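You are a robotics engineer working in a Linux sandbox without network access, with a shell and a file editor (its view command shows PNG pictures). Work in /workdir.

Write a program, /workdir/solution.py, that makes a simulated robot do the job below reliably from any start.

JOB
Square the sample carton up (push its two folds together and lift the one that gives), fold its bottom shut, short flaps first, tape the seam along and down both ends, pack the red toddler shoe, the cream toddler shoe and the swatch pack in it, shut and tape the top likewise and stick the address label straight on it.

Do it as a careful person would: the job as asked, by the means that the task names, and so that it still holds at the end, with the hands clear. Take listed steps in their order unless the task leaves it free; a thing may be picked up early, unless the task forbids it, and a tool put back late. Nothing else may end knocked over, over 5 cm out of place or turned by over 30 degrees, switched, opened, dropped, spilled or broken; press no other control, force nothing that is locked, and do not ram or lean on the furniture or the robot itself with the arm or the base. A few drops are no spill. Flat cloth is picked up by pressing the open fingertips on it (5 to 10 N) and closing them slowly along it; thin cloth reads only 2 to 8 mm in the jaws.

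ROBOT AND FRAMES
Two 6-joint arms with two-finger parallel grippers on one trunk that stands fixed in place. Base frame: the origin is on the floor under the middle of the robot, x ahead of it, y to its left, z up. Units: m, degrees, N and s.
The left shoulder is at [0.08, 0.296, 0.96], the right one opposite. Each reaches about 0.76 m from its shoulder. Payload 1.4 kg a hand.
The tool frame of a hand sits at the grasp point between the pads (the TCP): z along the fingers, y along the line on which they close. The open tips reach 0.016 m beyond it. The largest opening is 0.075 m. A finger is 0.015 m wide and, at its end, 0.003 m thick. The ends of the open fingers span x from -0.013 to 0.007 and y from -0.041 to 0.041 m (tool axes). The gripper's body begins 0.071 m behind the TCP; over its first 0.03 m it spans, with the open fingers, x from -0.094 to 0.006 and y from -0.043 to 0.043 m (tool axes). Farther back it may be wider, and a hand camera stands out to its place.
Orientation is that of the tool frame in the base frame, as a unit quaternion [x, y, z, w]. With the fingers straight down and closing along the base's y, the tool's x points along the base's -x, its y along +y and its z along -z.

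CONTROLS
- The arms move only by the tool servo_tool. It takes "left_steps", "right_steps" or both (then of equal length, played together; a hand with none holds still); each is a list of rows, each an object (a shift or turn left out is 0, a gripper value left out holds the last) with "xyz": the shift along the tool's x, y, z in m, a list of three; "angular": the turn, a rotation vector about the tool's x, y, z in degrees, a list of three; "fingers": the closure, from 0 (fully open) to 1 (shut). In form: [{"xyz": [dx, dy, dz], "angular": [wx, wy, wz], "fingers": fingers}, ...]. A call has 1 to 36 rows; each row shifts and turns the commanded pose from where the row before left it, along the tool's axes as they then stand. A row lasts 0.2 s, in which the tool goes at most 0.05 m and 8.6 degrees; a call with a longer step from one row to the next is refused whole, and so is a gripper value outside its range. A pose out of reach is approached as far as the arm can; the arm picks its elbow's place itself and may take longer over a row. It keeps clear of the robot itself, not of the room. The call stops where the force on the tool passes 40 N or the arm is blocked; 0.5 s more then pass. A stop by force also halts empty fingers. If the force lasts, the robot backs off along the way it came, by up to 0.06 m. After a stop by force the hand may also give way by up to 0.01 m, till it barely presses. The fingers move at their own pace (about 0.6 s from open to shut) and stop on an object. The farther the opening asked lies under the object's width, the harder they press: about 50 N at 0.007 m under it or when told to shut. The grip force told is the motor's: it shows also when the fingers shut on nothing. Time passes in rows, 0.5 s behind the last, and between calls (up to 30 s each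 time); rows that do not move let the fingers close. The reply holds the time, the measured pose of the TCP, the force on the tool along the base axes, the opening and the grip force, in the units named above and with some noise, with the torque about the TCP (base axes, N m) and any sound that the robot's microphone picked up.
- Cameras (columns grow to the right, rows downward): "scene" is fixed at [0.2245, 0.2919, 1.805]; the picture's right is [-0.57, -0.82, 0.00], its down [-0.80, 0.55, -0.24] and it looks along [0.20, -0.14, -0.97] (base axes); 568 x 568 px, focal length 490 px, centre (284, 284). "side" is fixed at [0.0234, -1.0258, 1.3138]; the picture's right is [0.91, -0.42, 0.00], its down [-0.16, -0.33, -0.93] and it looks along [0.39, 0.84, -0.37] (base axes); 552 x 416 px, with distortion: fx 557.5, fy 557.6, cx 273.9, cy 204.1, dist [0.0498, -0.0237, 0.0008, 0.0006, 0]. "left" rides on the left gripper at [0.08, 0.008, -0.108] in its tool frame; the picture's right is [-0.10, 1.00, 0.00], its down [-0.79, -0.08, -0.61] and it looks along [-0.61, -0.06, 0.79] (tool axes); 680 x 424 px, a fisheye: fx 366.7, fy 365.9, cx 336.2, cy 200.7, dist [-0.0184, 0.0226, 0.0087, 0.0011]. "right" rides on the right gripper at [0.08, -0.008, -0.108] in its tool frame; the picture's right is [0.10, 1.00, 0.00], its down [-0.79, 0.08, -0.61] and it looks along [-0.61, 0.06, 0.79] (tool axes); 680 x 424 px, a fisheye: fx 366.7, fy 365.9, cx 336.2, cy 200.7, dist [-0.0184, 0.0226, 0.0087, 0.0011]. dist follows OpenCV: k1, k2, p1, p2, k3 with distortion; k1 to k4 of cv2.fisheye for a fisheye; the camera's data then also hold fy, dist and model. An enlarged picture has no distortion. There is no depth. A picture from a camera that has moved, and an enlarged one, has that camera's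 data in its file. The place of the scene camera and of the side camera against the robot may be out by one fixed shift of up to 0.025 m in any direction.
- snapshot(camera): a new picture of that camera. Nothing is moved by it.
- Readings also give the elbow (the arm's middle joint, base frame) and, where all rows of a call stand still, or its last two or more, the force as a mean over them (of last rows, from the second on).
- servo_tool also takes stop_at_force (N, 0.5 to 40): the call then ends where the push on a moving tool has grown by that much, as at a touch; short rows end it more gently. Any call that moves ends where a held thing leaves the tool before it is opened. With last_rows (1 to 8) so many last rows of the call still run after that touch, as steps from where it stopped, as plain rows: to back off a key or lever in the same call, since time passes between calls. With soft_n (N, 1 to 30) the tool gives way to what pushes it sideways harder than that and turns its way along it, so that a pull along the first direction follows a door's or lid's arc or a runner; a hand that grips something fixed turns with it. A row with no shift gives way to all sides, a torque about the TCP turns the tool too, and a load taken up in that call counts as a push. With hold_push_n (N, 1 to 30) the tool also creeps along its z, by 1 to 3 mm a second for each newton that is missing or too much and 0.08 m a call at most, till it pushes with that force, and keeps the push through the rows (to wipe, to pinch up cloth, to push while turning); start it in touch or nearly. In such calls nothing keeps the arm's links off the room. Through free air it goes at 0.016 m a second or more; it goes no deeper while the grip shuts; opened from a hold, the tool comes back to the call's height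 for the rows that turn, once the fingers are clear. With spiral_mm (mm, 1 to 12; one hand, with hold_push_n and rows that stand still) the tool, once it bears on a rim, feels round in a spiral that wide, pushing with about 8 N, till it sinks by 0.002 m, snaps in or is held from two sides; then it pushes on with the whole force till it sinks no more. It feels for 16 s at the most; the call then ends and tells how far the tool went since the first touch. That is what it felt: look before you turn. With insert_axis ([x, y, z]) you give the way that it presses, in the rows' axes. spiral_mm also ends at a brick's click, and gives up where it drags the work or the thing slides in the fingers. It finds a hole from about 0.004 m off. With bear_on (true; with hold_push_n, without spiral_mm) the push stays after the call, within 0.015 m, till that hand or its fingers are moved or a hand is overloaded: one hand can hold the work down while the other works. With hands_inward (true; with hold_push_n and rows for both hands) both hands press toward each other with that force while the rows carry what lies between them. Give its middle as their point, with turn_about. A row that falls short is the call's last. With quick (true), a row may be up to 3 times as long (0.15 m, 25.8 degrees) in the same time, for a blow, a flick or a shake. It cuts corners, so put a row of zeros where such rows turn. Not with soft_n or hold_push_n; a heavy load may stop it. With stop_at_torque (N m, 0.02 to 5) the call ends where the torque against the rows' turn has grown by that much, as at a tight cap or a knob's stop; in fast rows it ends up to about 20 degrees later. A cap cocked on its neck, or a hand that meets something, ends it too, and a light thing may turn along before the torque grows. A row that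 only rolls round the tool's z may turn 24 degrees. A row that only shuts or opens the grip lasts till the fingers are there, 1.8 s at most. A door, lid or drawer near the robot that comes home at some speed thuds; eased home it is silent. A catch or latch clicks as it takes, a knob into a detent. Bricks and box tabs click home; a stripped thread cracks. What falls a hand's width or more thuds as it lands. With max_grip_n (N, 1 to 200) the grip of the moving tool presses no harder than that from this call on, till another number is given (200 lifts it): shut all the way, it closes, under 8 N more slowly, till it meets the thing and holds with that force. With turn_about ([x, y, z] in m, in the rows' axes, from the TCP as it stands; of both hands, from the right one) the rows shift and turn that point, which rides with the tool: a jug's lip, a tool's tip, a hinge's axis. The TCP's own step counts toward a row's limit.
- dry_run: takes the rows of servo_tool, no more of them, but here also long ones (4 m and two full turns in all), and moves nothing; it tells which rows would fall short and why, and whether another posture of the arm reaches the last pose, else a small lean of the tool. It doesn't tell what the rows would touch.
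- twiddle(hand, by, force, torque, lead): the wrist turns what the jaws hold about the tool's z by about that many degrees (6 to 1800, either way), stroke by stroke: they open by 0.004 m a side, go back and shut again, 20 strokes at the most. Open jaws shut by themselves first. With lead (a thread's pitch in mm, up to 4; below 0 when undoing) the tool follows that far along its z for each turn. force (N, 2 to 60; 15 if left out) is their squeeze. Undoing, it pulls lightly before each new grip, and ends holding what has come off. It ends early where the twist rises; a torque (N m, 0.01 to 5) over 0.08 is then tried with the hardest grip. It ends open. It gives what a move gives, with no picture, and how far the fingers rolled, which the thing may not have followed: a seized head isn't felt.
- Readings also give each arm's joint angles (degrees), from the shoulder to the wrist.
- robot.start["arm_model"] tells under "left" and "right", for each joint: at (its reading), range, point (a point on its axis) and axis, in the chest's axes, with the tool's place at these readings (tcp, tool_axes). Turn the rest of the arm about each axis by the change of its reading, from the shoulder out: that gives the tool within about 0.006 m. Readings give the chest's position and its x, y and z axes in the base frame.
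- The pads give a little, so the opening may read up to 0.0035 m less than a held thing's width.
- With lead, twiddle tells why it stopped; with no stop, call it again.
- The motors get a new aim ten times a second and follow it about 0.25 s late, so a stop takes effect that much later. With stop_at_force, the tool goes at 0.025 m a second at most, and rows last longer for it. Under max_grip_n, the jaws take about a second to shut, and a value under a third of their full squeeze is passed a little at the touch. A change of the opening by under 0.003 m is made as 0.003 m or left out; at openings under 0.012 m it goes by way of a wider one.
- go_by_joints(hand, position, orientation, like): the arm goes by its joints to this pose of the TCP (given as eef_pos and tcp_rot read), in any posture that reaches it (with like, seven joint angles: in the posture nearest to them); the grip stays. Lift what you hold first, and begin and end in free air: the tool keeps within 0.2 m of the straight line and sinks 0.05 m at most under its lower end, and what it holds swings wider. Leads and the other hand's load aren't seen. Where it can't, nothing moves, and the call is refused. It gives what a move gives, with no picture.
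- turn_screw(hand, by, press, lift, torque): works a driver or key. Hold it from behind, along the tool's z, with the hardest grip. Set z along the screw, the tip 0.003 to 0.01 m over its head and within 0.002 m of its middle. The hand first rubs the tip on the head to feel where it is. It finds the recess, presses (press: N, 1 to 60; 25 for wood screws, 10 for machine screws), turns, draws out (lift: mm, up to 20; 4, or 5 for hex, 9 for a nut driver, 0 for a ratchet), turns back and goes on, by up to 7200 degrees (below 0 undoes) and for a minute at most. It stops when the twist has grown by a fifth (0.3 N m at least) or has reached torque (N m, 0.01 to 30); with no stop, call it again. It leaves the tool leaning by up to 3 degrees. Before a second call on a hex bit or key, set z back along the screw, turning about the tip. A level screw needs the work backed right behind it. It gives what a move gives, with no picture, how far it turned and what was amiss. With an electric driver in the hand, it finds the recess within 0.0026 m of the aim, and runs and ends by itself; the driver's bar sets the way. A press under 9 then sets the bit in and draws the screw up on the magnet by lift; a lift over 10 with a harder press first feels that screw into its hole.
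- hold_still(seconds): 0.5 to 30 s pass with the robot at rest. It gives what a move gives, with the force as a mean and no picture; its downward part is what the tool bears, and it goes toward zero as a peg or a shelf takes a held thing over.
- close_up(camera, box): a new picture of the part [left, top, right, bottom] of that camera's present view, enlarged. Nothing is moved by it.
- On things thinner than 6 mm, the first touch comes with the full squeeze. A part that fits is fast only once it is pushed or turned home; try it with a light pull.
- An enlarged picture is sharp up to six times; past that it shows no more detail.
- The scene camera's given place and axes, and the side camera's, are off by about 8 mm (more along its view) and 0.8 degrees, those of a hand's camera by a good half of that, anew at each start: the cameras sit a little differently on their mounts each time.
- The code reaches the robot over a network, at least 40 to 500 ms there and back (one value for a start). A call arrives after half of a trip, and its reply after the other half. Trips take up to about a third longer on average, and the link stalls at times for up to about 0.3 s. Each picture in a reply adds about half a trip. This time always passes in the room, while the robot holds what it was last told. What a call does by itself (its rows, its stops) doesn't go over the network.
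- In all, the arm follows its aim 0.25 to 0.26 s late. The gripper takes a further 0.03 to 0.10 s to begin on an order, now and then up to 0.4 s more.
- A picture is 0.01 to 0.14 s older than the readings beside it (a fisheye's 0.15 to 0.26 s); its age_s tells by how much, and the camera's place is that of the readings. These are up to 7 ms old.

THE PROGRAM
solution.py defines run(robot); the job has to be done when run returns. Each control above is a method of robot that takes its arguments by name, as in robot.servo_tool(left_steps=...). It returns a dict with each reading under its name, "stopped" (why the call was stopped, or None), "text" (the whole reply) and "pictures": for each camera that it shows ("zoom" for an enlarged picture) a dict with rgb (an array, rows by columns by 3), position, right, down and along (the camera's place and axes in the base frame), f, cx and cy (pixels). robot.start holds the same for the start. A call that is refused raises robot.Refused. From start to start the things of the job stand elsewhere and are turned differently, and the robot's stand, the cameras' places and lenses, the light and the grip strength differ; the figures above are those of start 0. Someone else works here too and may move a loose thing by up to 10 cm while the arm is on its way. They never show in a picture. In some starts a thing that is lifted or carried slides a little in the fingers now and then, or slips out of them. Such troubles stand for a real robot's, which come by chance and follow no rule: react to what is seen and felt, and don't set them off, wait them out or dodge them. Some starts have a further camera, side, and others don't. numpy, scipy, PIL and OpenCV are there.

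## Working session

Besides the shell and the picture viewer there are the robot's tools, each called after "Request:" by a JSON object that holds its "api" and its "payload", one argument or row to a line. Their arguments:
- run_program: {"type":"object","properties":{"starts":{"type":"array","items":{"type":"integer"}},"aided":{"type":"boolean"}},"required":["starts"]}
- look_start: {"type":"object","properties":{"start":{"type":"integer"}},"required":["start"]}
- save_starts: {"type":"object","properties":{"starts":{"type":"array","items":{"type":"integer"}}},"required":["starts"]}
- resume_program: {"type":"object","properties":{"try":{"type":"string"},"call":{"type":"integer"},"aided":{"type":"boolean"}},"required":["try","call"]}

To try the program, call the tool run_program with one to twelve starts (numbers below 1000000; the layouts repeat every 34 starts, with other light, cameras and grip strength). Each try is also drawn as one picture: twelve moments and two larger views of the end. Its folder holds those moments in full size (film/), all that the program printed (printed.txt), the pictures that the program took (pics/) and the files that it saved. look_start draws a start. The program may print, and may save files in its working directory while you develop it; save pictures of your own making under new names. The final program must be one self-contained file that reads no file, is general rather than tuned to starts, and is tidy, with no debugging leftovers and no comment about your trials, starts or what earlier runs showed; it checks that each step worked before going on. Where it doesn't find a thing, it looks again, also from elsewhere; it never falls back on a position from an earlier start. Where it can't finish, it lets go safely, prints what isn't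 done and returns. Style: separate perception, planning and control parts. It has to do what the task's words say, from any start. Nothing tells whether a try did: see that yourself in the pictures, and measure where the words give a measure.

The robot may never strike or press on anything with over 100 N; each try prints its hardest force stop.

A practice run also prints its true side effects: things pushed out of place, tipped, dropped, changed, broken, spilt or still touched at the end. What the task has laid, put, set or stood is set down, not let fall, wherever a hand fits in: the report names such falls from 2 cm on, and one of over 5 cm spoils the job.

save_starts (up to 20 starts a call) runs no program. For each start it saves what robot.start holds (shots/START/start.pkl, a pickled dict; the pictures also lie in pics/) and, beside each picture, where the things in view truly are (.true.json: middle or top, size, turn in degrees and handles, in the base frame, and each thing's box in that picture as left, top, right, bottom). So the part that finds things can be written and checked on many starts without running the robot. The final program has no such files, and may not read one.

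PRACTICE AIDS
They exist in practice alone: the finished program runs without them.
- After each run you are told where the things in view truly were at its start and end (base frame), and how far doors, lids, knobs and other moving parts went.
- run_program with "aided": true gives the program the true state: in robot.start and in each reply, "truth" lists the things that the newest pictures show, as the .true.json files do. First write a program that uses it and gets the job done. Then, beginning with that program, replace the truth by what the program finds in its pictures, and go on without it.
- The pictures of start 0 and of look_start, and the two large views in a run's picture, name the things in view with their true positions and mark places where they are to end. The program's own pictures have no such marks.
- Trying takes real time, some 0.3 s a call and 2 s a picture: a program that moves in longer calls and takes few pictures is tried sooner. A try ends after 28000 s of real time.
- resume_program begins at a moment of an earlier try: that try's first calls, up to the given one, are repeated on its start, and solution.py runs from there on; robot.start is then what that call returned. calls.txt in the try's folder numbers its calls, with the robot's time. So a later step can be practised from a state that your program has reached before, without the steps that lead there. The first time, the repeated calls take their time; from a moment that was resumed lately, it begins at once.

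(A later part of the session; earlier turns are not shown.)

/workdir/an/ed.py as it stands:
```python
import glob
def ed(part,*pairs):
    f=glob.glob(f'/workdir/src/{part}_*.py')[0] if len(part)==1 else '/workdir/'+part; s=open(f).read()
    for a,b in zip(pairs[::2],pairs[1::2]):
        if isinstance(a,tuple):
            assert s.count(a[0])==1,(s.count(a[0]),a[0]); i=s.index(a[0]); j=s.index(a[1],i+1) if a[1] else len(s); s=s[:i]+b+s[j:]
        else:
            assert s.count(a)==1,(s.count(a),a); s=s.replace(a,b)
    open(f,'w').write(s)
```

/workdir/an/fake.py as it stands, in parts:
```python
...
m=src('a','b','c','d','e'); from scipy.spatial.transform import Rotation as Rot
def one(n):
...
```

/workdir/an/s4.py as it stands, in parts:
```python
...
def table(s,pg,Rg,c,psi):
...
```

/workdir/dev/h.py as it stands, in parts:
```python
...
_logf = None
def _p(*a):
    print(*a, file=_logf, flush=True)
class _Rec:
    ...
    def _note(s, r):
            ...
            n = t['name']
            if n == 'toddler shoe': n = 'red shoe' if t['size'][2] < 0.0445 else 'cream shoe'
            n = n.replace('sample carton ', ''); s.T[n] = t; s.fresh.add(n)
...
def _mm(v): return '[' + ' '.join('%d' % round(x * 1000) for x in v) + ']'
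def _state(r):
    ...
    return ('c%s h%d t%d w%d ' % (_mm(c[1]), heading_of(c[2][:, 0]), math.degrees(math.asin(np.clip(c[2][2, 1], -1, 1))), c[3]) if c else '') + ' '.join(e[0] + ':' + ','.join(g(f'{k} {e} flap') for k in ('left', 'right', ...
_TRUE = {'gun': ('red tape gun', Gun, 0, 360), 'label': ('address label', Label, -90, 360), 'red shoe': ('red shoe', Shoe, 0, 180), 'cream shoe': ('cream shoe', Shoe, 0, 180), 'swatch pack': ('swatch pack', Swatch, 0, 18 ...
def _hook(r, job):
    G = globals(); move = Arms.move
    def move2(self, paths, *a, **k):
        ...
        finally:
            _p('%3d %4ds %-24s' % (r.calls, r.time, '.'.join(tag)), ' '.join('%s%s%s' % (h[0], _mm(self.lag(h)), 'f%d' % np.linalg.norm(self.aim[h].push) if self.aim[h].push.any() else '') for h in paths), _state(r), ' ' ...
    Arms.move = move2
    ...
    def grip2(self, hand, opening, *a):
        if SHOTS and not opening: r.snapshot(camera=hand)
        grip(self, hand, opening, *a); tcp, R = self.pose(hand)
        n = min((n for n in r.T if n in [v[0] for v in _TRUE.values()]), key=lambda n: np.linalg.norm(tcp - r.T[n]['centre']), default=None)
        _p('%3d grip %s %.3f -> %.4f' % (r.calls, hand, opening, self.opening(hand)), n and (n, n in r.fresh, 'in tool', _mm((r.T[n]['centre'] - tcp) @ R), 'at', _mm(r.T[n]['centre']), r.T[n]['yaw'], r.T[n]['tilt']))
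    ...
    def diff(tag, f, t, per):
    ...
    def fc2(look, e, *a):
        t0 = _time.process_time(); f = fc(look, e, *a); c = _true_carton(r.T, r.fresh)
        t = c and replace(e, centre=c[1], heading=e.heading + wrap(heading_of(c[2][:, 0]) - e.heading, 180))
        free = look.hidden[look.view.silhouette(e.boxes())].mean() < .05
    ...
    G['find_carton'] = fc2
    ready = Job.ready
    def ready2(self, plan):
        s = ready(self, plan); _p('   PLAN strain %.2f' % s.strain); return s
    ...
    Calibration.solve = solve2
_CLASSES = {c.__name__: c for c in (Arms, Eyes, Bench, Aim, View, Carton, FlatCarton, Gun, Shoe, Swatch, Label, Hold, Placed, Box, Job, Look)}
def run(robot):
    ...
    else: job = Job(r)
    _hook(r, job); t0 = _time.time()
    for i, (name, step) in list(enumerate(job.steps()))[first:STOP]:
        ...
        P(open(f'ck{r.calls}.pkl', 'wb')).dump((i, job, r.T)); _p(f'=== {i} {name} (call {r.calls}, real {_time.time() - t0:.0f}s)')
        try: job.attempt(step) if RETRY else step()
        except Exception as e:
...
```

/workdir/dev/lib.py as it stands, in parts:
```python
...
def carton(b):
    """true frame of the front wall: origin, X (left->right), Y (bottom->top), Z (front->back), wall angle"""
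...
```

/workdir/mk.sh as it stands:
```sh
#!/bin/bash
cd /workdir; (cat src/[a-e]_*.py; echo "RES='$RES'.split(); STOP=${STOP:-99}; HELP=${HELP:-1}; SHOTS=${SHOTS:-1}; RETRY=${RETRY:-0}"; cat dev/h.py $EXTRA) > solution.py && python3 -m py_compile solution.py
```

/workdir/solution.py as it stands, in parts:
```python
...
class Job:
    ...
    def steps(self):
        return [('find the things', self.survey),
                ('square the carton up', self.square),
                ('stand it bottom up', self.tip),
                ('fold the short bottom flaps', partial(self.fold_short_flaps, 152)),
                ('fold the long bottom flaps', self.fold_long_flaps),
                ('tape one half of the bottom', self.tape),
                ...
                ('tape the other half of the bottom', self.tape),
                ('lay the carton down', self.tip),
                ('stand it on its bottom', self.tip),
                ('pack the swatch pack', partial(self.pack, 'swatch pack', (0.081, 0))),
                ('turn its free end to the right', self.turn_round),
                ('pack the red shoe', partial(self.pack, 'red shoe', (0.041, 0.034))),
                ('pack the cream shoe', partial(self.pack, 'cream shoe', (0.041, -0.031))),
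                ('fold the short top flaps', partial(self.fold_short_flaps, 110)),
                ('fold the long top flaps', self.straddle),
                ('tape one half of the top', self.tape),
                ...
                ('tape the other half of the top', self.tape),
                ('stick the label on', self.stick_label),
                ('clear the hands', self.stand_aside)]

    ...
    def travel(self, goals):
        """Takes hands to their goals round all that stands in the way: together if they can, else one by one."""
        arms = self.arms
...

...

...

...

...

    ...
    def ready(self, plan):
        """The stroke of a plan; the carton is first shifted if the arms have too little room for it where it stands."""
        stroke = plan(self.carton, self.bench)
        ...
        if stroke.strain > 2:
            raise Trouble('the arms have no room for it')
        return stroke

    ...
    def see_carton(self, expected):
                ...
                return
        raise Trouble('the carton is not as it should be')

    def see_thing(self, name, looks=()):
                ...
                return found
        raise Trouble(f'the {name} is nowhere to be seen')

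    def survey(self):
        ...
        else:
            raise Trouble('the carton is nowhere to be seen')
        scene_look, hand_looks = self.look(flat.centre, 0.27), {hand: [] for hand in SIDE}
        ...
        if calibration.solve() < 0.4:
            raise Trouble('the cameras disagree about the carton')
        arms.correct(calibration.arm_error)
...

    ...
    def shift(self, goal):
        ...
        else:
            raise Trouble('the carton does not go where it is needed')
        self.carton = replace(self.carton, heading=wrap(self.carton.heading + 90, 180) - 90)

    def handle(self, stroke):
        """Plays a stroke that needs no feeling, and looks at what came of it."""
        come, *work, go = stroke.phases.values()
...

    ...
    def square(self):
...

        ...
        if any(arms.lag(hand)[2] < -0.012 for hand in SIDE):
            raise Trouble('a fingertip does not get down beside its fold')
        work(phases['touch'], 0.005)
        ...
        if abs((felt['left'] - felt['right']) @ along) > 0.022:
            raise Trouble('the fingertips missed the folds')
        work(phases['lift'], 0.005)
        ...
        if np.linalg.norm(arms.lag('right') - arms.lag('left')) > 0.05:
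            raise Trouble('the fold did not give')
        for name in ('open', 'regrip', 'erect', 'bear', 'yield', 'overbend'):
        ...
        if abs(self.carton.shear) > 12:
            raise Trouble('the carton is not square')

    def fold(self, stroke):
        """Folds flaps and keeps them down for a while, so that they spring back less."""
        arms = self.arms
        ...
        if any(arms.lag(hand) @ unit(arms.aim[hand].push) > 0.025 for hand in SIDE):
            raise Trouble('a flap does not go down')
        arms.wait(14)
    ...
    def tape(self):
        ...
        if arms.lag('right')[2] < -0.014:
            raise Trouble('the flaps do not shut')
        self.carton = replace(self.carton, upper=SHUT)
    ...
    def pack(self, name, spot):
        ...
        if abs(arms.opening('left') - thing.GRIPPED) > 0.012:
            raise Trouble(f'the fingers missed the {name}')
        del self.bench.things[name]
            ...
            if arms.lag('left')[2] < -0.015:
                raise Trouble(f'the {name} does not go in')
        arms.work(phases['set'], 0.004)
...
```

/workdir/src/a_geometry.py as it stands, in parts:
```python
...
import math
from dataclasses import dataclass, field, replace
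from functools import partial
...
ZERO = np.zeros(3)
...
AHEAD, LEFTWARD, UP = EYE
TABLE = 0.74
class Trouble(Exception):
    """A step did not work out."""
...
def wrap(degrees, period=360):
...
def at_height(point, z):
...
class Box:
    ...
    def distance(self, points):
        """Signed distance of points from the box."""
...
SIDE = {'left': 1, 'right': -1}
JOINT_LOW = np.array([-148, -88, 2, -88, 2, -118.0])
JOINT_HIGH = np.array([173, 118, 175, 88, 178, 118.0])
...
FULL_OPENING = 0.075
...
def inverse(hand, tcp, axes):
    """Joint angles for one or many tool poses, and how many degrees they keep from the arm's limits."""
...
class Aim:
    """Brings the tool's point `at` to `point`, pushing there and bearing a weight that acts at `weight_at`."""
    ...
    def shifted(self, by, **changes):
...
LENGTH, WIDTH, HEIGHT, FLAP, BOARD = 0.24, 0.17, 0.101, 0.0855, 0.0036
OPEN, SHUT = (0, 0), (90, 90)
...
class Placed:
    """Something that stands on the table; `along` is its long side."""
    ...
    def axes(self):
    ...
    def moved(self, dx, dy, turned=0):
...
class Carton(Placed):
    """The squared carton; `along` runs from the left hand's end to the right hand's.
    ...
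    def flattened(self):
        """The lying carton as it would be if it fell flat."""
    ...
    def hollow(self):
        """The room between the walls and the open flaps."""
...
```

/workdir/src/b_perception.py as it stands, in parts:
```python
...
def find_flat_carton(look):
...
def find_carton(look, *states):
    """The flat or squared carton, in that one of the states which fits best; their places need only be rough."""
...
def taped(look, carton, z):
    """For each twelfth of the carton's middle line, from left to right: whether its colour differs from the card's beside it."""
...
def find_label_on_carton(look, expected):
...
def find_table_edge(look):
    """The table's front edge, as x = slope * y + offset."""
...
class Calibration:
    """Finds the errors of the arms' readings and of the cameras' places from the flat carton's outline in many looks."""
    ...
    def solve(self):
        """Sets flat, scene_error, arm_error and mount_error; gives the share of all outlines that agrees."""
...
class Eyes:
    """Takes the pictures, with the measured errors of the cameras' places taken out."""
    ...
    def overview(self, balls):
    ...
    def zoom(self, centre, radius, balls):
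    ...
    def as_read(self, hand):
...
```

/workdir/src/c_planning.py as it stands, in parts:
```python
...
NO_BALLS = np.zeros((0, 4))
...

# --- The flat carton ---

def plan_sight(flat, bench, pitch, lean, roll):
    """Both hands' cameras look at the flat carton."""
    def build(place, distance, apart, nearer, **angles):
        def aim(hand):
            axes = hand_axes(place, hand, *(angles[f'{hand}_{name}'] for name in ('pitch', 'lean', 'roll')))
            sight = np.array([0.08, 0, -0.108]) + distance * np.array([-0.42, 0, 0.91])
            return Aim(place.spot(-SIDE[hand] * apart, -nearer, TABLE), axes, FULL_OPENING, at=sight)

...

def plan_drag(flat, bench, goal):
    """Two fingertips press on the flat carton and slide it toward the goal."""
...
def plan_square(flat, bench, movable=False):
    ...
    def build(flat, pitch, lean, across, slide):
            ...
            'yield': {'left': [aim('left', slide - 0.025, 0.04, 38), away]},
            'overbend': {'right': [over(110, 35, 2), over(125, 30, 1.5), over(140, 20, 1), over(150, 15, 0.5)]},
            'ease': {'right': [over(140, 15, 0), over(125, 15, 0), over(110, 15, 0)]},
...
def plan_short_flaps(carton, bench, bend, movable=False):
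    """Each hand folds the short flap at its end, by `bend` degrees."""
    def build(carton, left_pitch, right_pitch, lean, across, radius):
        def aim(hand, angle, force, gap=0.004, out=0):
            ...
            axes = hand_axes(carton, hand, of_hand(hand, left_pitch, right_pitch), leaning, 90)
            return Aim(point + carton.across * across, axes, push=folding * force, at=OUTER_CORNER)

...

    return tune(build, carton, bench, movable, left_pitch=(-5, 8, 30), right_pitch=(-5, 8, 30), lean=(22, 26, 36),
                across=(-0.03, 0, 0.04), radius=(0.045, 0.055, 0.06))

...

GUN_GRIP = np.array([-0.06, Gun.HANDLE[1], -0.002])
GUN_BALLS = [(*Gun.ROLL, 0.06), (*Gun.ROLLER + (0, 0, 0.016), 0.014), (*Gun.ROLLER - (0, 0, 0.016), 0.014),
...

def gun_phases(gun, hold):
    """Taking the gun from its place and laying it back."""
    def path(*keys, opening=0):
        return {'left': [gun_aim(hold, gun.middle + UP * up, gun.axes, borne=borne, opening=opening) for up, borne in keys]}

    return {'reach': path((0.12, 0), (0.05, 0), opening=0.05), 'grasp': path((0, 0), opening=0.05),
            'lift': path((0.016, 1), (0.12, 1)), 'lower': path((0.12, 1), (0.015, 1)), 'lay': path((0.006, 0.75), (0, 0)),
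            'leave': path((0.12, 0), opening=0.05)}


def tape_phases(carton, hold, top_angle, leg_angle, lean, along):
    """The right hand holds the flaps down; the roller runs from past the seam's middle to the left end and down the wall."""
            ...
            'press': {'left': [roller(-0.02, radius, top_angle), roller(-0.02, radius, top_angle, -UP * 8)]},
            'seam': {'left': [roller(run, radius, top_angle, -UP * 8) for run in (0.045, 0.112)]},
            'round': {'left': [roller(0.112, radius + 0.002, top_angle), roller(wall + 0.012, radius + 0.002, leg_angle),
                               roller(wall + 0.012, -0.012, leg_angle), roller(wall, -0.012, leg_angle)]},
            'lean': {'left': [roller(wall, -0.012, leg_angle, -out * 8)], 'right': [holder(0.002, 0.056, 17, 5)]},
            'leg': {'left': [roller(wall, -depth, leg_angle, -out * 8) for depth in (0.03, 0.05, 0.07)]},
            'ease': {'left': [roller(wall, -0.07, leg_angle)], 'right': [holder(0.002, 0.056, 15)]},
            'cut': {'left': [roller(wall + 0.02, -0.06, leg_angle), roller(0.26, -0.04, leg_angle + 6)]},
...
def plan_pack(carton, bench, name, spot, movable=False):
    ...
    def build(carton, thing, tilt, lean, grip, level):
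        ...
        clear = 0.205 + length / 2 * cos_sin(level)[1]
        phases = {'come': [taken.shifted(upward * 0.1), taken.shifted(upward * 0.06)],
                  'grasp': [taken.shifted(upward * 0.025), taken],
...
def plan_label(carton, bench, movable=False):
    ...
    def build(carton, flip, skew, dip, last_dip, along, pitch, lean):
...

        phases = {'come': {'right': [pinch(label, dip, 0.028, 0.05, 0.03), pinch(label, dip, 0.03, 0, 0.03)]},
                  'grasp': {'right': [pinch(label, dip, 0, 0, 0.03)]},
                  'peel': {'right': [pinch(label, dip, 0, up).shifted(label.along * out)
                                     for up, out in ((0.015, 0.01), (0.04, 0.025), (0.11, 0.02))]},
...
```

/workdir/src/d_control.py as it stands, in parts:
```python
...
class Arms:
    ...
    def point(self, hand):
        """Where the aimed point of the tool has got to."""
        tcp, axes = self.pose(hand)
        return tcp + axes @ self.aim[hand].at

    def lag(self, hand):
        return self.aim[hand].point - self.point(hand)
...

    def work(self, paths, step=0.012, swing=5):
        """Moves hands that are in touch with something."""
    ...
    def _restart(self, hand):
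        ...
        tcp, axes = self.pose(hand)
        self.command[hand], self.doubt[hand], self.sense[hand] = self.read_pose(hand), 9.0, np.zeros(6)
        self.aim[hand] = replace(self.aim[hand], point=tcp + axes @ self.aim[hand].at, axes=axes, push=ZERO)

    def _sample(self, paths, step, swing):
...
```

```bash
cd /workdir/an && python3 - <<'E'
from ed import ed
ed('c',"# --- The flat carton ---\n\ndef plan_sight",'''# --- Looking with the hands ---

def line_of_sight(distance):
    return np.array([0.08, 0, -0.108]) + distance * np.array([-0.42, 0, 0.91])


def plan_peek(spot, bench, work):
    """The nearer hand's camera looks down on a spot of the table."""
    hand = 'left' if spot[1] > 0 else 'right'

    def build(place, distance, **angles):
        aim = Aim(place.centre, hand_axes(place, hand, **angles), FULL_OPENING, at=line_of_sight(distance))
        return Stroke({'come': {hand: [aim]}}, [UNSEEN_THINGS, *work], 0)

    return tune(build, Placed(at_height(spot, TABLE), -90), bench, distance=(0.28, 0.42, 0.48), pitch=(-20, 0, 40), lean=(-30, 0, 30))


def plan_sight''',
'''            sight = np.array([0.08, 0, -0.108]) + distance * np.array([-0.42, 0, 0.91])
''','',"FULL_OPENING, at=sight)","FULL_OPENING, at=line_of_sight(distance))",
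"def plan_drag(","# --- The flat carton ---\n\ndef plan_drag(",
'''    """Each hand folds the short flap at its end, by `bend` degrees."""''','''    """Each hand folds the short flap at its end by `bend` degrees; its two fingertips keep the tube square meanwhile."""''',
"axes, push=folding * force, at=OUTER_CORNER)","axes, 0.055, folding * force, OUTER_CORNER)",
"left_pitch=(-5, 8, 30), right_pitch=(-5, 8, 30), lean=(22, 26, 36)","left_pitch=(0, 2, 30), right_pitch=(0, 2, 30), lean=(22, 26, 36)",
"across=(-0.03, 0, 0.04), radius","across=(-0.02, 0, 0.025), radius",
('def gun_phases','def tape_phases'),'''def gun_phases(gun, hold):
    def aim(up, borne=0.0, opening=0.055):
        return gun_aim(hold, gun.middle + UP * up, gun.axes, borne=borne, opening=opening)

    return {'reach': {'left': [aim(0.12), aim(0.05)]}, 'grasp': {'left': [aim(0)]}, 'lift': {'left': [aim(0.014, 1, 0), aim(0.12, 1, 0)]}}


''',
"phases = {'come': [taken.shifted","phases = {'reach': [taken.shifted",
"phases = {'come': {'right': [pinch(","phases = {'reach': {'right': [pinch(","'peel': {","'lift': {",
"GUN_GRIP = np.array([-0.06,","GUN_GRIP = np.array([-0.056,")
ed('d','''    def work(self, paths''','''    def where(self, hand):
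        """The aim at which the hand would rest where it is."""
        return replace(self.aim[hand], point=self.point(hand), axes=self.pose(hand)[1], push=ZERO)

    def work(self, paths''',
'''        tcp, axes = self.pose(hand)
        self.command[hand], self.doubt[hand], self.sense[hand] = self.read_pose(hand), 9.0, np.zeros(6)
        self.aim[hand] = replace(self.aim[hand], point=tcp + axes @ self.aim[hand].at, axes=axes, push=ZERO)
''','''        self.command[hand], self.doubt[hand], self.sense[hand] = self.read_pose(hand), 9.0, np.zeros(6)
        self.aim[hand] = self.where(hand)
''')
E
cat > ../src/e_job.py <<'E'

# ======================================================================================================
# JOB
# ======================================================================================================

FINDERS = {'gun': find_gun, 'label': find_label_on_feeder, 'red shoe': find_red_shoe, 'cream shoe': find_cream_shoe,
           'swatch pack': find_swatch}
SIGHTS = ((25, 30, 0), (0, 12, 0), (-5, 5, 45), (25, 10, 90), (5, 30, 90))
TRIES = 4


def retried(step):
    """A step that is begun anew after a mishap."""
    def tries(job, *arguments):
        for _ in range(TRIES - 1):
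            try:
                return step(job, *arguments)
            except Trouble as trouble:
                print(f'Trying again: {trouble}.')
                job.let_go()
                if job.carton:
                    job.see_carton(job.carton, *job.hoped)
        return step(job, *arguments)

    return tries


@dataclass
class Held:
    """A thing in a hand, with the phases by which it was taken and balls round it."""
    name: str
    hand: str
    phases: dict
    balls: np.ndarray


class Job:
    def __init__(self, robot):
        self.arms, self.eyes = Arms(robot), Eyes(robot)
        self.bench = Bench((0, 1), {})
        self.carton = self.station = self.held = None
        self.hoped = []
        self.leg_rips = 0

    def steps(self):
        return [('find the things', self.survey),
                ('square the carton up', self.square),
                ('stand it bottom up', partial(self.tip, False)),
                ('fold the short bottom flaps', partial(self.fold_short_flaps, 152)),
                ('fold the long bottom flaps', self.fold_long_bottom_flaps),
                ('tape the bottom', self.tape),
                ('lay the carton down', partial(self.tip, True)),
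                ('stand it on its bottom', partial(self.tip, False)),
                ('pack the swatch pack', partial(self.pack, 'swatch pack', (0.081, 0))),
                ('turn the free end to the right', self.turn_round),
                ('pack the red shoe', partial(self.pack, 'red shoe', (0.041, 0.034))),
                ('pack the cream shoe', partial(self.pack, 'cream shoe', (0.041, -0.031))),
                ('fold the short top flaps', partial(self.fold_short_flaps, 110)),
                ('fold the long top flaps', self.straddle),
                ('tape the top', self.tape),
                ('stick the label on', self.stick_label),
                ('clear the hands', self.stand_aside)]

    # --- Getting about ---

    def load(self, hand):
        return self.held.balls if self.held and self.held.hand == hand else NO_BALLS

    def balls(self, *hands):
        arms = self.arms
        return np.vstack([arm_balls(hand, arms.true_joints(hand), arms.opening(hand), self.load(hand)) for hand in hands or SIDE])

    def travel(self, goals):
        """Takes hands to their goals round all that stands in the way: together if they can, else one by one."""
        arms = self.arms
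        carried = [self.held.name] if self.held and self.held.name != 'label' else []
        boxes = self.bench.boxes(*carried) + (self.carton.boxes() if self.carton else [UNSEEN_THINGS])

        def route(hand, other):
            goal = goals[hand]
            return find_route(hand, arms.true_joints(hand), inverse(hand, goal.tcp, goal.axes)[0].clip(JOINT_LOW, JOINT_HIGH),
                              max(goal.opening, arms.opening(hand)), self.load(hand), boxes, other)

        def swept(hand, way):
            return arm_balls(hand, way, FULL_OPENING, self.load(hand))

        def follow(ways):
            every = 3 if max(np.abs(np.diff(way, axis=0)).max() for way in ways.values()) < 2.5 else 1
            arms.move({hand: [aim_of(hand, joints, goals[hand]) for joints in way[every:-1:every]] + [goals[hand]]
                       for hand, way in ways.items()}, step=0.025 if self.held else 0.04, swing=8)

        if len(goals) == 2:
            ways = {hand: route(hand, NO_BALLS)[0] for hand in goals}
            gaps = gap_between(*(swept(*item) for item in ways.items()))
            if gaps.min() > min(0.02, gaps[0] - 0.003, gaps[-1] - 0.003):
                return follow(ways)
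        for hand in sorted(goals, key=lambda hand: -SIDE[hand] * (goals[hand].tcp - arms.pose(hand)[0])[1]):
            follow({hand: route(hand, self.balls(of_hand(hand, 'right', 'left')))[0]})

    def stand_aside(self, *hands, swing=55):
        self.travel({hand: aside(hand, swing) for hand in hands or SIDE})

    def come(self, paths):
        self.travel({hand: path[0] for hand, path in paths.items()})
        if any(path[1:] for path in paths.values()):
            self.arms.move({hand: path[1:] or path for hand, path in paths.items()}, step=0.018)
        self.arms.settle(*paths)

    def ready(self, plan):
        """The stroke of a plan; the carton is first shifted if the arms have too little room for it where it stands."""
        stroke = plan(self.carton, self.bench)
        if not stroke.sound:
            better = best_place(plan, self.carton, self.bench)
            if better.strain < stroke.strain - 0.15:
                self.shift(better.place)
                stroke = plan(self.carton, self.bench)
        if stroke.strain > 2:
            raise Trouble('the arms have no room for it')
        return stroke

    def draw_back(self):
        """Both hands stop pushing and leave the work the way their fingers came."""
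        def way_out(hand):
            aim = self.arms.where(hand)
            if not self.load(hand).size:
                aim = replace(aim, weight=0.0)
            if isinstance(self.carton, Carton) and self.carton.upper == OPEN and self.carton.hollow().distance(aim.tcp) < -0.015:
                return [aim, aim.shifted(UP * (self.carton.rim + FLAP + 0.05 - aim.tcp[2]))]
            clear = aim.shifted(UP * 0.035 - aim.axes[:, 2] * 0.03)
            return [aim, clear if inverse(hand, clear.tcp, clear.axes)[1] > 0 else aim]

        with suppress(Blocked):
            self.arms.work({hand: way_out(hand) for hand in SIDE})

    def let_go(self):
        """Frees the hands after a mishap; what they still hold goes back to its place."""
        if self.held and not self.holds(self.held.name, self.held.hand):
            self.held = None
        self.draw_back()
        if self.held:
            self.put_back()
        self.stand_aside()

    # --- Looking ---

    def look(self, centre, radius):
        return self.eyes.zoom(centre, radius, self.balls())

    def see_carton(self, *states):
        """Finds the carton in one of these states, the first being the one expected."""
        self.carton = states[0]
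        for swing, radius in ((None, 0.25), (45, 0.28), (85, 0.42)):
            if swing:
                self.stand_aside(swing=swing)
            found = find_carton(self.look(at_height(self.carton.centre, TABLE + 0.08), radius + 0.04 * isinstance(self.carton, FlatCarton)), *states)
            if found:
                self.carton, self.hoped = found, []
                return
        raise Trouble('the carton is not as it should be')

    def search(self, known):
        """Looks for a thing: where it was, then all over the table with the arms out of the way, then from the hands."""
        if known:
            yield self.look(known.centre, 0.2)
        for swing in (95, 60):
            self.stand_aside(swing=swing)
            if known:
                yield self.look(known.centre, 0.25)
            yield from (self.look(np.array([0.48, y, TABLE]), 0.3) for y in (0.4, 0, -0.4))
        spots = [np.array([x, y, TABLE]) for y in (0.42, 0.17, -0.4) for x in (0.33, 0.46, 0.6)]
        for spot in [known.centre] + spots if known else spots:
            stroke = plan_peek(spot, self.bench, self.carton.boxes())
            if stroke.strain < 1:
                (hand,) = stroke.phases['come']
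                self.come(stroke.phases['come'])
                yield self.eyes.from_above(hand, self.arms.pose(hand), self.arms.read_pose(hand))

    def see_thing(self, name, looks=()):
        for look in itertools.chain(looks, self.search(self.bench.things.get(name))):
            found = FINDERS[name](look)
            if found:
                self.bench.things[name] = found
                return found
        raise Trouble(f'the {name} is nowhere to be seen')

    @retried
    def calibrate(self):
        arms, eyes = self.arms, self.eyes
        for swing in (70, 100):
            self.stand_aside(swing=swing)
            flat = find_flat_carton(eyes.overview(self.balls())) or find_flat_carton(self.look(np.array([0.45, -0.1, TABLE]), 0.4))
            if flat:
                break
        else:
            raise Trouble('the carton is nowhere to be seen')
        hand_looks = {hand: [] for hand in SIDE}
        for angles in SIGHTS:
            self.come(plan_sight(flat, self.bench, *angles).phases['come'])
            for hand in SIDE:
                hand_looks[hand].append((eyes.as_read(hand), arms.joints(hand)))
        self.stand_aside(swing=95)
        scene_look = self.look(flat.centre, 0.29)
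        still = find_carton(scene_look, flat)
        if not still or np.linalg.norm(still.centre - flat.centre) > 0.012:
            raise Trouble('the carton has moved')
        calibration = Calibration(still, scene_look, hand_looks)
        if calibration.solve() < 0.55:
            raise Trouble('the cameras disagree about the carton')
        arms.correct(calibration.arm_error)
        eyes.scene_error, eyes.mount_error = calibration.scene_error, calibration.mount_error
        self.carton = calibration.flat

    def survey(self):
        self.calibrate()
        self.bench.edge = find_table_edge(self.eyes.overview(self.balls()))
        looks = [self.look(np.array([0.46, y, TABLE]), 0.28) for y in (0.32, -0.38)]
        for name in FINDERS:
            self.see_thing(name, looks)

    # --- Taking things ---

    def holds(self, name, hand):
        return abs(self.arms.opening(hand) - self.bench.things[name].GRIPPED) < 0.011

    def take(self, name, phases, balls):
        arms, (hand,) = self.arms, phases['grasp']
        self.come(phases['reach'])
        arms.move(phases['grasp'], step=0.01)
        if np.linalg.norm(arms.lag(hand)) > 0.014:
            raise Trouble(f'the fingers do not get round the {name}')
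        arms.settle(hand)
        arms.grip(hand, 0, self.bench.things[name].SQUEEZE)
        arms.wait(0.5)
        if not self.holds(name, hand):
            arms.grip(hand, phases['grasp'][hand][-1].opening)
            raise Trouble(f'the fingers missed the {name}')
        self.held = Held(name, hand, phases, balls)
        arms.work(phases['lift'], 0.006 if name == 'label' else 0.012)
        if not self.holds(name, hand):
            raise Trouble(f'the {name} slipped out')

    def put_back(self):
        arms, hand = self.arms, self.held.hand
        reach, grasp, lift = (self.held.phases[name][hand][::-1] for name in ('reach', 'grasp', 'lift'))
        self.come({hand: lift})
        arms.work({hand: [replace(grasp[0], opening=0)]}, 0.006)
        arms.grip(hand, grasp[0].opening)
        self.held = None
        arms.move({hand: grasp + reach}, step=0.02)

    # --- Moving the carton ---

    def handle(self, stroke):
        """Plays a stroke that needs no feeling, and looks at what came of it."""
        come, *work, go = stroke.phases.values()
        self.come(come)
        self.hoped = [stroke.result]
        for paths in work:
            self.arms.work(paths)
        self.arms.move(go, step=0.02)
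        self.see_carton(stroke.result, self.carton)

    @retried
    def shift(self, goal):
        for _ in range(7):
            if abs(goal.heading - self.carton.heading) < 6 and np.linalg.norm((goal.centre - self.carton.centre)[:2]) < 0.014:
                self.carton = replace(self.carton, heading=wrap(self.carton.heading + 90, 180) - 90)
                return
            plan = plan_drag if isinstance(goal, FlatCarton) else plan_shift
            self.handle(plan(self.carton, self.bench, goal))
        raise Trouble('the carton does not go where it is needed')

    def turn_round(self):
        self.shift(self.carton.moved(0, 0, 180))

    @retried
    def tip(self, lying):
        if not self.station:
            beside_gun = np.array([0.4, self.bench.things['gun'].centre[1] - 0.25, TABLE])
            self.station = plan_tape(Carton(beside_gun, -85, SHUT), self.bench, movable=True).place
        if self.carton.lying != lying:
            self.handle(self.ready(partial(plan_tip, goal=self.station)))
        if self.carton.lying != lying:
            raise Trouble('the carton did not turn over')

    # --- Folding ---

    @retried
    def square(self):
        arms = self.arms
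        flat = isinstance(self.carton, FlatCarton)
        if not flat and abs(self.carton.shear) < 15:
            return
        stroke = self.ready(plan_square) if flat else plan_square(self.carton.flattened(), self.bench)
        phases, along = stroke.phases, self.carton.along
        felt = {hand: ZERO for hand in SIDE}
        self.hoped = [stroke.result] + [replace(stroke.result, shear=shear) for shear in (-45, -65)]

        def work(paths, step=0.012):
            arms.work({hand: [aim.shifted(felt[hand]) for aim in path] for hand, path in paths.items()}, step)

        if flat:
            self.come(phases['come'])
            work(phases['touch'], 0.005)
            if any(arms.lag(hand)[2] < -0.015 for hand in SIDE):
                raise Trouble('a fingertip does not get down beside its fold')
            work(phases['close'], 0.005)
            felt = {hand: -along * (arms.lag(hand) @ along) - UP * arms.lag(hand)[2].clip(-0.005, 0.005) for hand in SIDE}
            if abs((felt['left'] - felt['right']) @ along) > 0.022:
                raise Trouble('the fingertips missed the folds')
            work(phases['lift'], 0.005)
            for left, right in zip(*phases['press'].values()):
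                if (arms.lag('right') - arms.lag('left')) @ along > 0.04:
                    raise Trouble('the fingertips lost the folds')
                work({'left': [left], 'right': [right]})
                if arms.lag('right')[2] < 0.004:
                    break
            work(phases['raise'])
            if np.linalg.norm(arms.lag('right') - arms.lag('left')) > 0.05:
                raise Trouble('the fold did not give')
            work(phases['open'])
            work(phases['regrip'])
        else:
            self.come({hand: [path[-1].shifted(UP * up) for up in (0.1, 0.003)] for hand, path in phases['regrip'].items()})
        for name in ('erect', 'bear', 'yield', 'overbend'):
            work(phases[name], 0.02 if name == 'yield' else 0.012)
        arms.wait(14)
        work(phases['ease'])
        arms.move(phases['go'])
        self.see_carton(*self.hoped, self.carton)
        if isinstance(self.carton, FlatCarton) or abs(self.carton.shear) > 15:
            raise Trouble('the carton is not square')

    def fold(self, stroke):
        """Folds flaps and keeps them down for a while, so that they spring back less."""
        arms = self.arms
        come, *work, ease, go = stroke.phases.values()
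        self.come(come)
        self.hoped = [stroke.result]
        for paths in work:
            arms.work(paths)
            if any(arms.lag(hand) @ arms.aim[hand].push > 0.025 * np.linalg.norm(arms.aim[hand].push) for hand in SIDE):
                raise Trouble('a flap does not go down')
        arms.wait(14)
        arms.work(ease)
        arms.move(go, step=0.02)
        self.see_carton(stroke.result)

    @retried
    def fold_short_flaps(self, bend):
        self.fold(self.ready(partial(plan_short_flaps, bend=bend)))

    def fold_long_bottom_flaps(self):
        try:
            self.fold(self.ready(plan_long_flaps))
        except Trouble:
            self.let_go()
            self.see_carton(self.carton, *self.hoped)
            self.straddle()

    @retried
    def straddle(self):
        if not self.carton.upper[1]:
            self.fold(self.ready(plan_straddle))

    # --- Taping ---

    def tape(self):
        """Two strips that overlap in the middle of the seam, each running down one end."""
        self.leg_rips = 0
        self.tape_left_half()
        self.turn_round()
        self.leg_rips = 0
        self.tape_left_half()

    @retried
    def tape_left_half(self):
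        arms = self.arms
        self.stand_aside('left')
        self.see_thing('gun')
        stroke = self.ready(plan_tape)
        hold, make_phases = stroke.result
        self.take('gun', stroke.phases, stroke.load)
        phases, across, astray = make_phases(self.carton, hold), self.carton.across, ZERO

        def roll(paths):
            """Moves the roller and steers it back onto the seam; tells whether tape was heard to unroll."""
            nonlocal astray
            arms.work({**paths, 'left': [aim.shifted(astray) for aim in paths['left']]}, 0.006, 3)
            astray = across * np.clip((astray + 0.6 * (self.carton.centre - arms.point('left'))) @ across, -0.012, 0.012)
            if np.linalg.norm(arms.lag('left')) > 0.035:
                raise Trouble('the roller has left the carton')
            return 'rip' in arms.heard

        self.come(phases['come'])
        arms.work(phases['hold'], 0.006)
        if arms.lag('right')[2] < -0.014:
            raise Trouble('the flaps do not shut')
        self.hoped, self.carton = [self.carton], replace(self.carton, upper=SHUT, shear=0.0)
        self.come(phases['over'])
        for name in ('press', 'seam', 'end', 'round'):
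            roll(phases[name])
        self.leg_rips += roll(phases['lean']) + sum(roll({'left': [aim]}) for aim in phases['leg']['left'])
        if self.leg_rips < 3:
            again = phases['leg']['left'][-2::-1] + phases['lean']['left'] + phases['leg']['left']
            self.leg_rips += sum(roll({'left': [replace(aim, push=aim.push * 1.3)]}) for aim in again)
        arms.work(phases['ease'])
        arms.work(phases['cut'], 0.015)
        arms.move(phases['go'], step=0.02)
        arms.work(phases['release'], 0.008)
        self.put_back()
        self.see_carton(self.carton, *self.hoped)
        if self.carton.upper != SHUT or not all(taped(self.look(self.carton.middle, 0.2), self.carton, self.carton.top)[:6]):
            raise Trouble('the tape does not cover the seam')
        if self.leg_rips < 2:
            raise Trouble('the tape does not run down the end')

    # --- Packing and labelling ---

    @retried
    def pack(self, name, spot):
        arms = self.arms
        self.stand_aside(swing=95)
        if self.carton.hollow().distance(self.see_thing(name).centre) < 0:
            del self.bench.things[name]
            return
        stroke = self.ready(partial(plan_pack, name=name, spot=spot))
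        phases = stroke.phases
        self.stand_aside('right', swing=95)
        self.take(name, phases, stroke.load)
        self.come(phases['over'])
        for aim in phases['lower']['left']:
            arms.move({'left': [aim]}, step=0.012)
            if arms.lag('left')[2] < -0.015 and arms.point('left')[2] > TABLE + 0.065:
                raise Trouble(f'the {name} does not go in')
        arms.work(phases['set'], 0.004)
        if not self.holds(name, 'left'):
            raise Trouble(f'the {name} slipped out')
        arms.grip('left', phases['go']['left'][0].opening)
        self.held = None
        del self.bench.things[name]
        arms.work(phases['go'], 0.015)
        self.see_carton(self.carton)

    @retried
    def stick_label(self):
        arms = self.arms
        self.stand_aside(swing=95)
        self.see_thing('label')
        stroke = self.ready(plan_label)
        phases = stroke.phases
        self.stand_aside('left')
        self.take('label', phases, np.array([[0, 0, 0.06, 0.05]]))
        self.come(phases['over'])
        self.held.balls = NO_BALLS
        arms.move(phases['lay'], step=0.008)
        arms.settle('right')
        self.look(stroke.result.centre, 0.16)
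        arms.work(phases['touch'])
        self.come(phases['near'])
        arms.work(phases['pin'], 0.006)
        arms.grip('right', 0.011)
        self.held = None
        arms.work(phases['go'], 0.006)
        arms.work(phases['dab'])
        self.stand_aside()
        print(find_label_on_carton(self.look(stroke.result.centre, 0.16), stroke.result))


def run(robot):
    job = Job(robot)
    steps = job.steps()
    for done, (_, step) in enumerate(steps):
        try:
            step()
        except (Trouble, robot.Refused) as trouble:
            with suppress(Trouble, robot.Refused):
                job.let_go()
            print(f'Stopped: {trouble}. Not done: {", ".join(name for name, _ in steps[done:])}.')
            return
    print('The carton is packed, taped and labelled.')
E
python3 - <<'E'
from ed import ed
ed('a',"from dataclasses","from contextlib import suppress\nfrom dataclasses")
ed('c',"""            'seam': {'left': [roller(run, radius, top_angle, -UP * 8) for run in (0.045, 0.112)]},
""","""            'seam': {'left': [roller(0.045, radius, top_angle, -UP * 8)]},
            'end': {'left': [roller(0.112, radius, top_angle, -UP * 8)]},
""","for depth in (0.03, 0.05, 0.07)]},","for depth in (0.026, 0.04, 0.054, 0.068)]},","roller(wall, -0.07, leg_angle)]","roller(wall, -0.068, leg_angle)]")
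ed('dev/h.py',"job.attempt(step) if RETRY else step()","step()","Job, Look)","Job, Look, Held)",
"    _hook(r, job); t0","    globals()['TRIES'] = TRIES if RETRY else 1; globals()['print'] = _print2; _hook(r, job); t0",
"def _p(*a):\n    print(*a, file=_logf, flush=True)","_print = print\ndef _p(*a):\n    _print(*a, file=_logf, flush=True)\ndef _print2(*a):\n    _p('!!', *a); _print(*a)",
"""        if SHOTS and not opening: r.snapshot(camera=hand)
""","""        if SHOTS and not opening: r.snapshot(camera=hand)
        if SHOTS and opening and job.held: r.snapshot(camera=hand)
""",
"    ready = Job.ready\n","""    take = Job.take
    def take2(self, name, phases, balls):
        take(self, name, phases, balls)
        if SHOTS: r.snapshot(camera=self.held.hand)
    Job.take = take2
    ready = Job.ready
""",
"_state(r), ' '.join(w","_state(r), _held(r, job), ' '.join(w",
"def _hook(r, job):","""def _held(r, job):
    k = job.held and _TRUE[job.held.name][0]
    if k not in r.fresh: return ''
    tcp, R = job.arms.pose(job.held.hand); t = r.T[k]
    return 'H%s' % _mm((t['centre'] - tcp) @ R) + (' y%d t%d' % (t['yaw'], t['tilt']) if job.held.name != 'gun' else '')
def _hook(r, job):""",
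"t = c and replace(e, centre","e = f or e; t = c and replace(e, centre")
E
cd .. && RETRY=1 ./mk.sh && cat an/fake.py | head -60
```

```text
"""dry check of the job with an ideal robot and ideal sight"""
from pl import *
import pl as PL
m=src('a','b','c','d','e'); from scipy.spatial.transform import Rotation as Rot
def one(n):
    flat,bench=layout(n); cv=lambda o:getattr(m,type(o).__name__)(o.centre,o.heading); out=[]
    class Fake:
        class Refused(Exception): pass
        def __init__(s): s.start=pickle.load(open(f'/workdir/shots/{n}/start.pkl','rb')); s.r=dict(s.start,text='',stopped=None); s.calls=0
        def servo_tool(s,**kw):
            for h in SIDE:
                p=np.array(s.r[h+'_eef_pos']); R=Rot.from_quat(s.r[h+'_tcp_rot'])
                for row in kw.get(h+'_steps',[]):
                    p=p+R.apply(row.get('xyz',[0,0,0])); R=R*Rot.from_rotvec(np.radians(row.get('angular',[0,0,0])))
                    if 'fingers' in row: s.r[h+'_grip_width']=(1-row['fingers'])*.075 or {22:.04,200:.02}.get(kw.get('max_grip_n'),0)
                s.r[h+'_eef_pos']=p; s.r[h+'_tcp_rot']=R.as_quat(); s.r[h+'_joint angles']=np.insert(inverse(h,p,R.as_matrix())[0],2,0)
            s.calls+=1; s.r['time']+=.8+.2*len(kw.get('left_steps') or kw['right_steps']); return dict(s.r)
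        def hold_still(s,seconds): s.r['time']+=seconds; return dict(s.r)
    r=Fake(); m.JOINT_FRICTION=m.JOINT_FRICTION*0; m.JOINT_STIFFNESS=m.JOINT_STIFFNESS*0+1e3; j=m.Job(r)
    def sc(e,*a): j.carton=e
    j.see_carton=sc; j.see_thing=lambda n,*a:j.bench.things[n]; j.look=lambda *a:None; m.find_label_on_carton=lambda l,e:e
    fr=M.find_route
    def fr2(*a):
        w=fr(*a)
        if w[1]>.003: out.append('[route %s %d]'%(a[0][0],w[1]*1000))
        return w
    m.find_route=fr2
    j.stand_aside(swing=70)
    for a in m.SIGHTS: j.come(m.plan_sight(cv(flat),j.bench,*a).phases['come'])
    j.stand_aside(swing=95); j.carton=cv(flat); j.bench=m.Bench(bench.edge,{k:cv(v) for k,v in bench.things.items()}); t0=time.time()
    for i,(name,step) in list(enumerate(j.steps()))[1:]:
        out.append('%d:%d'%(i,r.r['time']))
        try: step()
        except m.Trouble as e: out.append('TROUBLE %s'%e); break
    return '%d cpu %d calls %d '%(n,time.time()-t0,r.calls)+' '.join(out)
pmap(one,[int(a) for a in sys.argv[1:]] or range(34))
```

```bash
cd /workdir/an && python3 - <<'E'
from ed import ed
ed('an/fake.py',"text='',","text='heard rip',","m.find_label_on_carton=lambda l,e:e","m.find_label_on_carton=lambda l,e:e; m.taped=lambda *a:[True]*12; j.holds=lambda *a:True")
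E
time python3 fake.py 5 12
```

```text
5 cpu 49 calls 321 1:38 2:102 3:125 4:157 5:185 6:426 7:444 8:462 9:532 10:602 11:653 12:707 13:740 14:785 15:1048 16:1133
12 cpu 64 calls 325 1:34 2:98 3:121 4:153 5:180 6:422 7:440 8:458 9:510 10:589 11:641 12:697 13:729 14:775 15:1036 16:1144
Label(centre=array([ 0.4084, -0.1322,  0.8466]), heading=np.float64(-112.71246144476538))
Label(centre=array([ 0.4181, -0.119 ,  0.8466]), heading=np.float64(-99.34316482719994))
real	1m7.592s
user	1m6.122s
sys	0m0.776s
```

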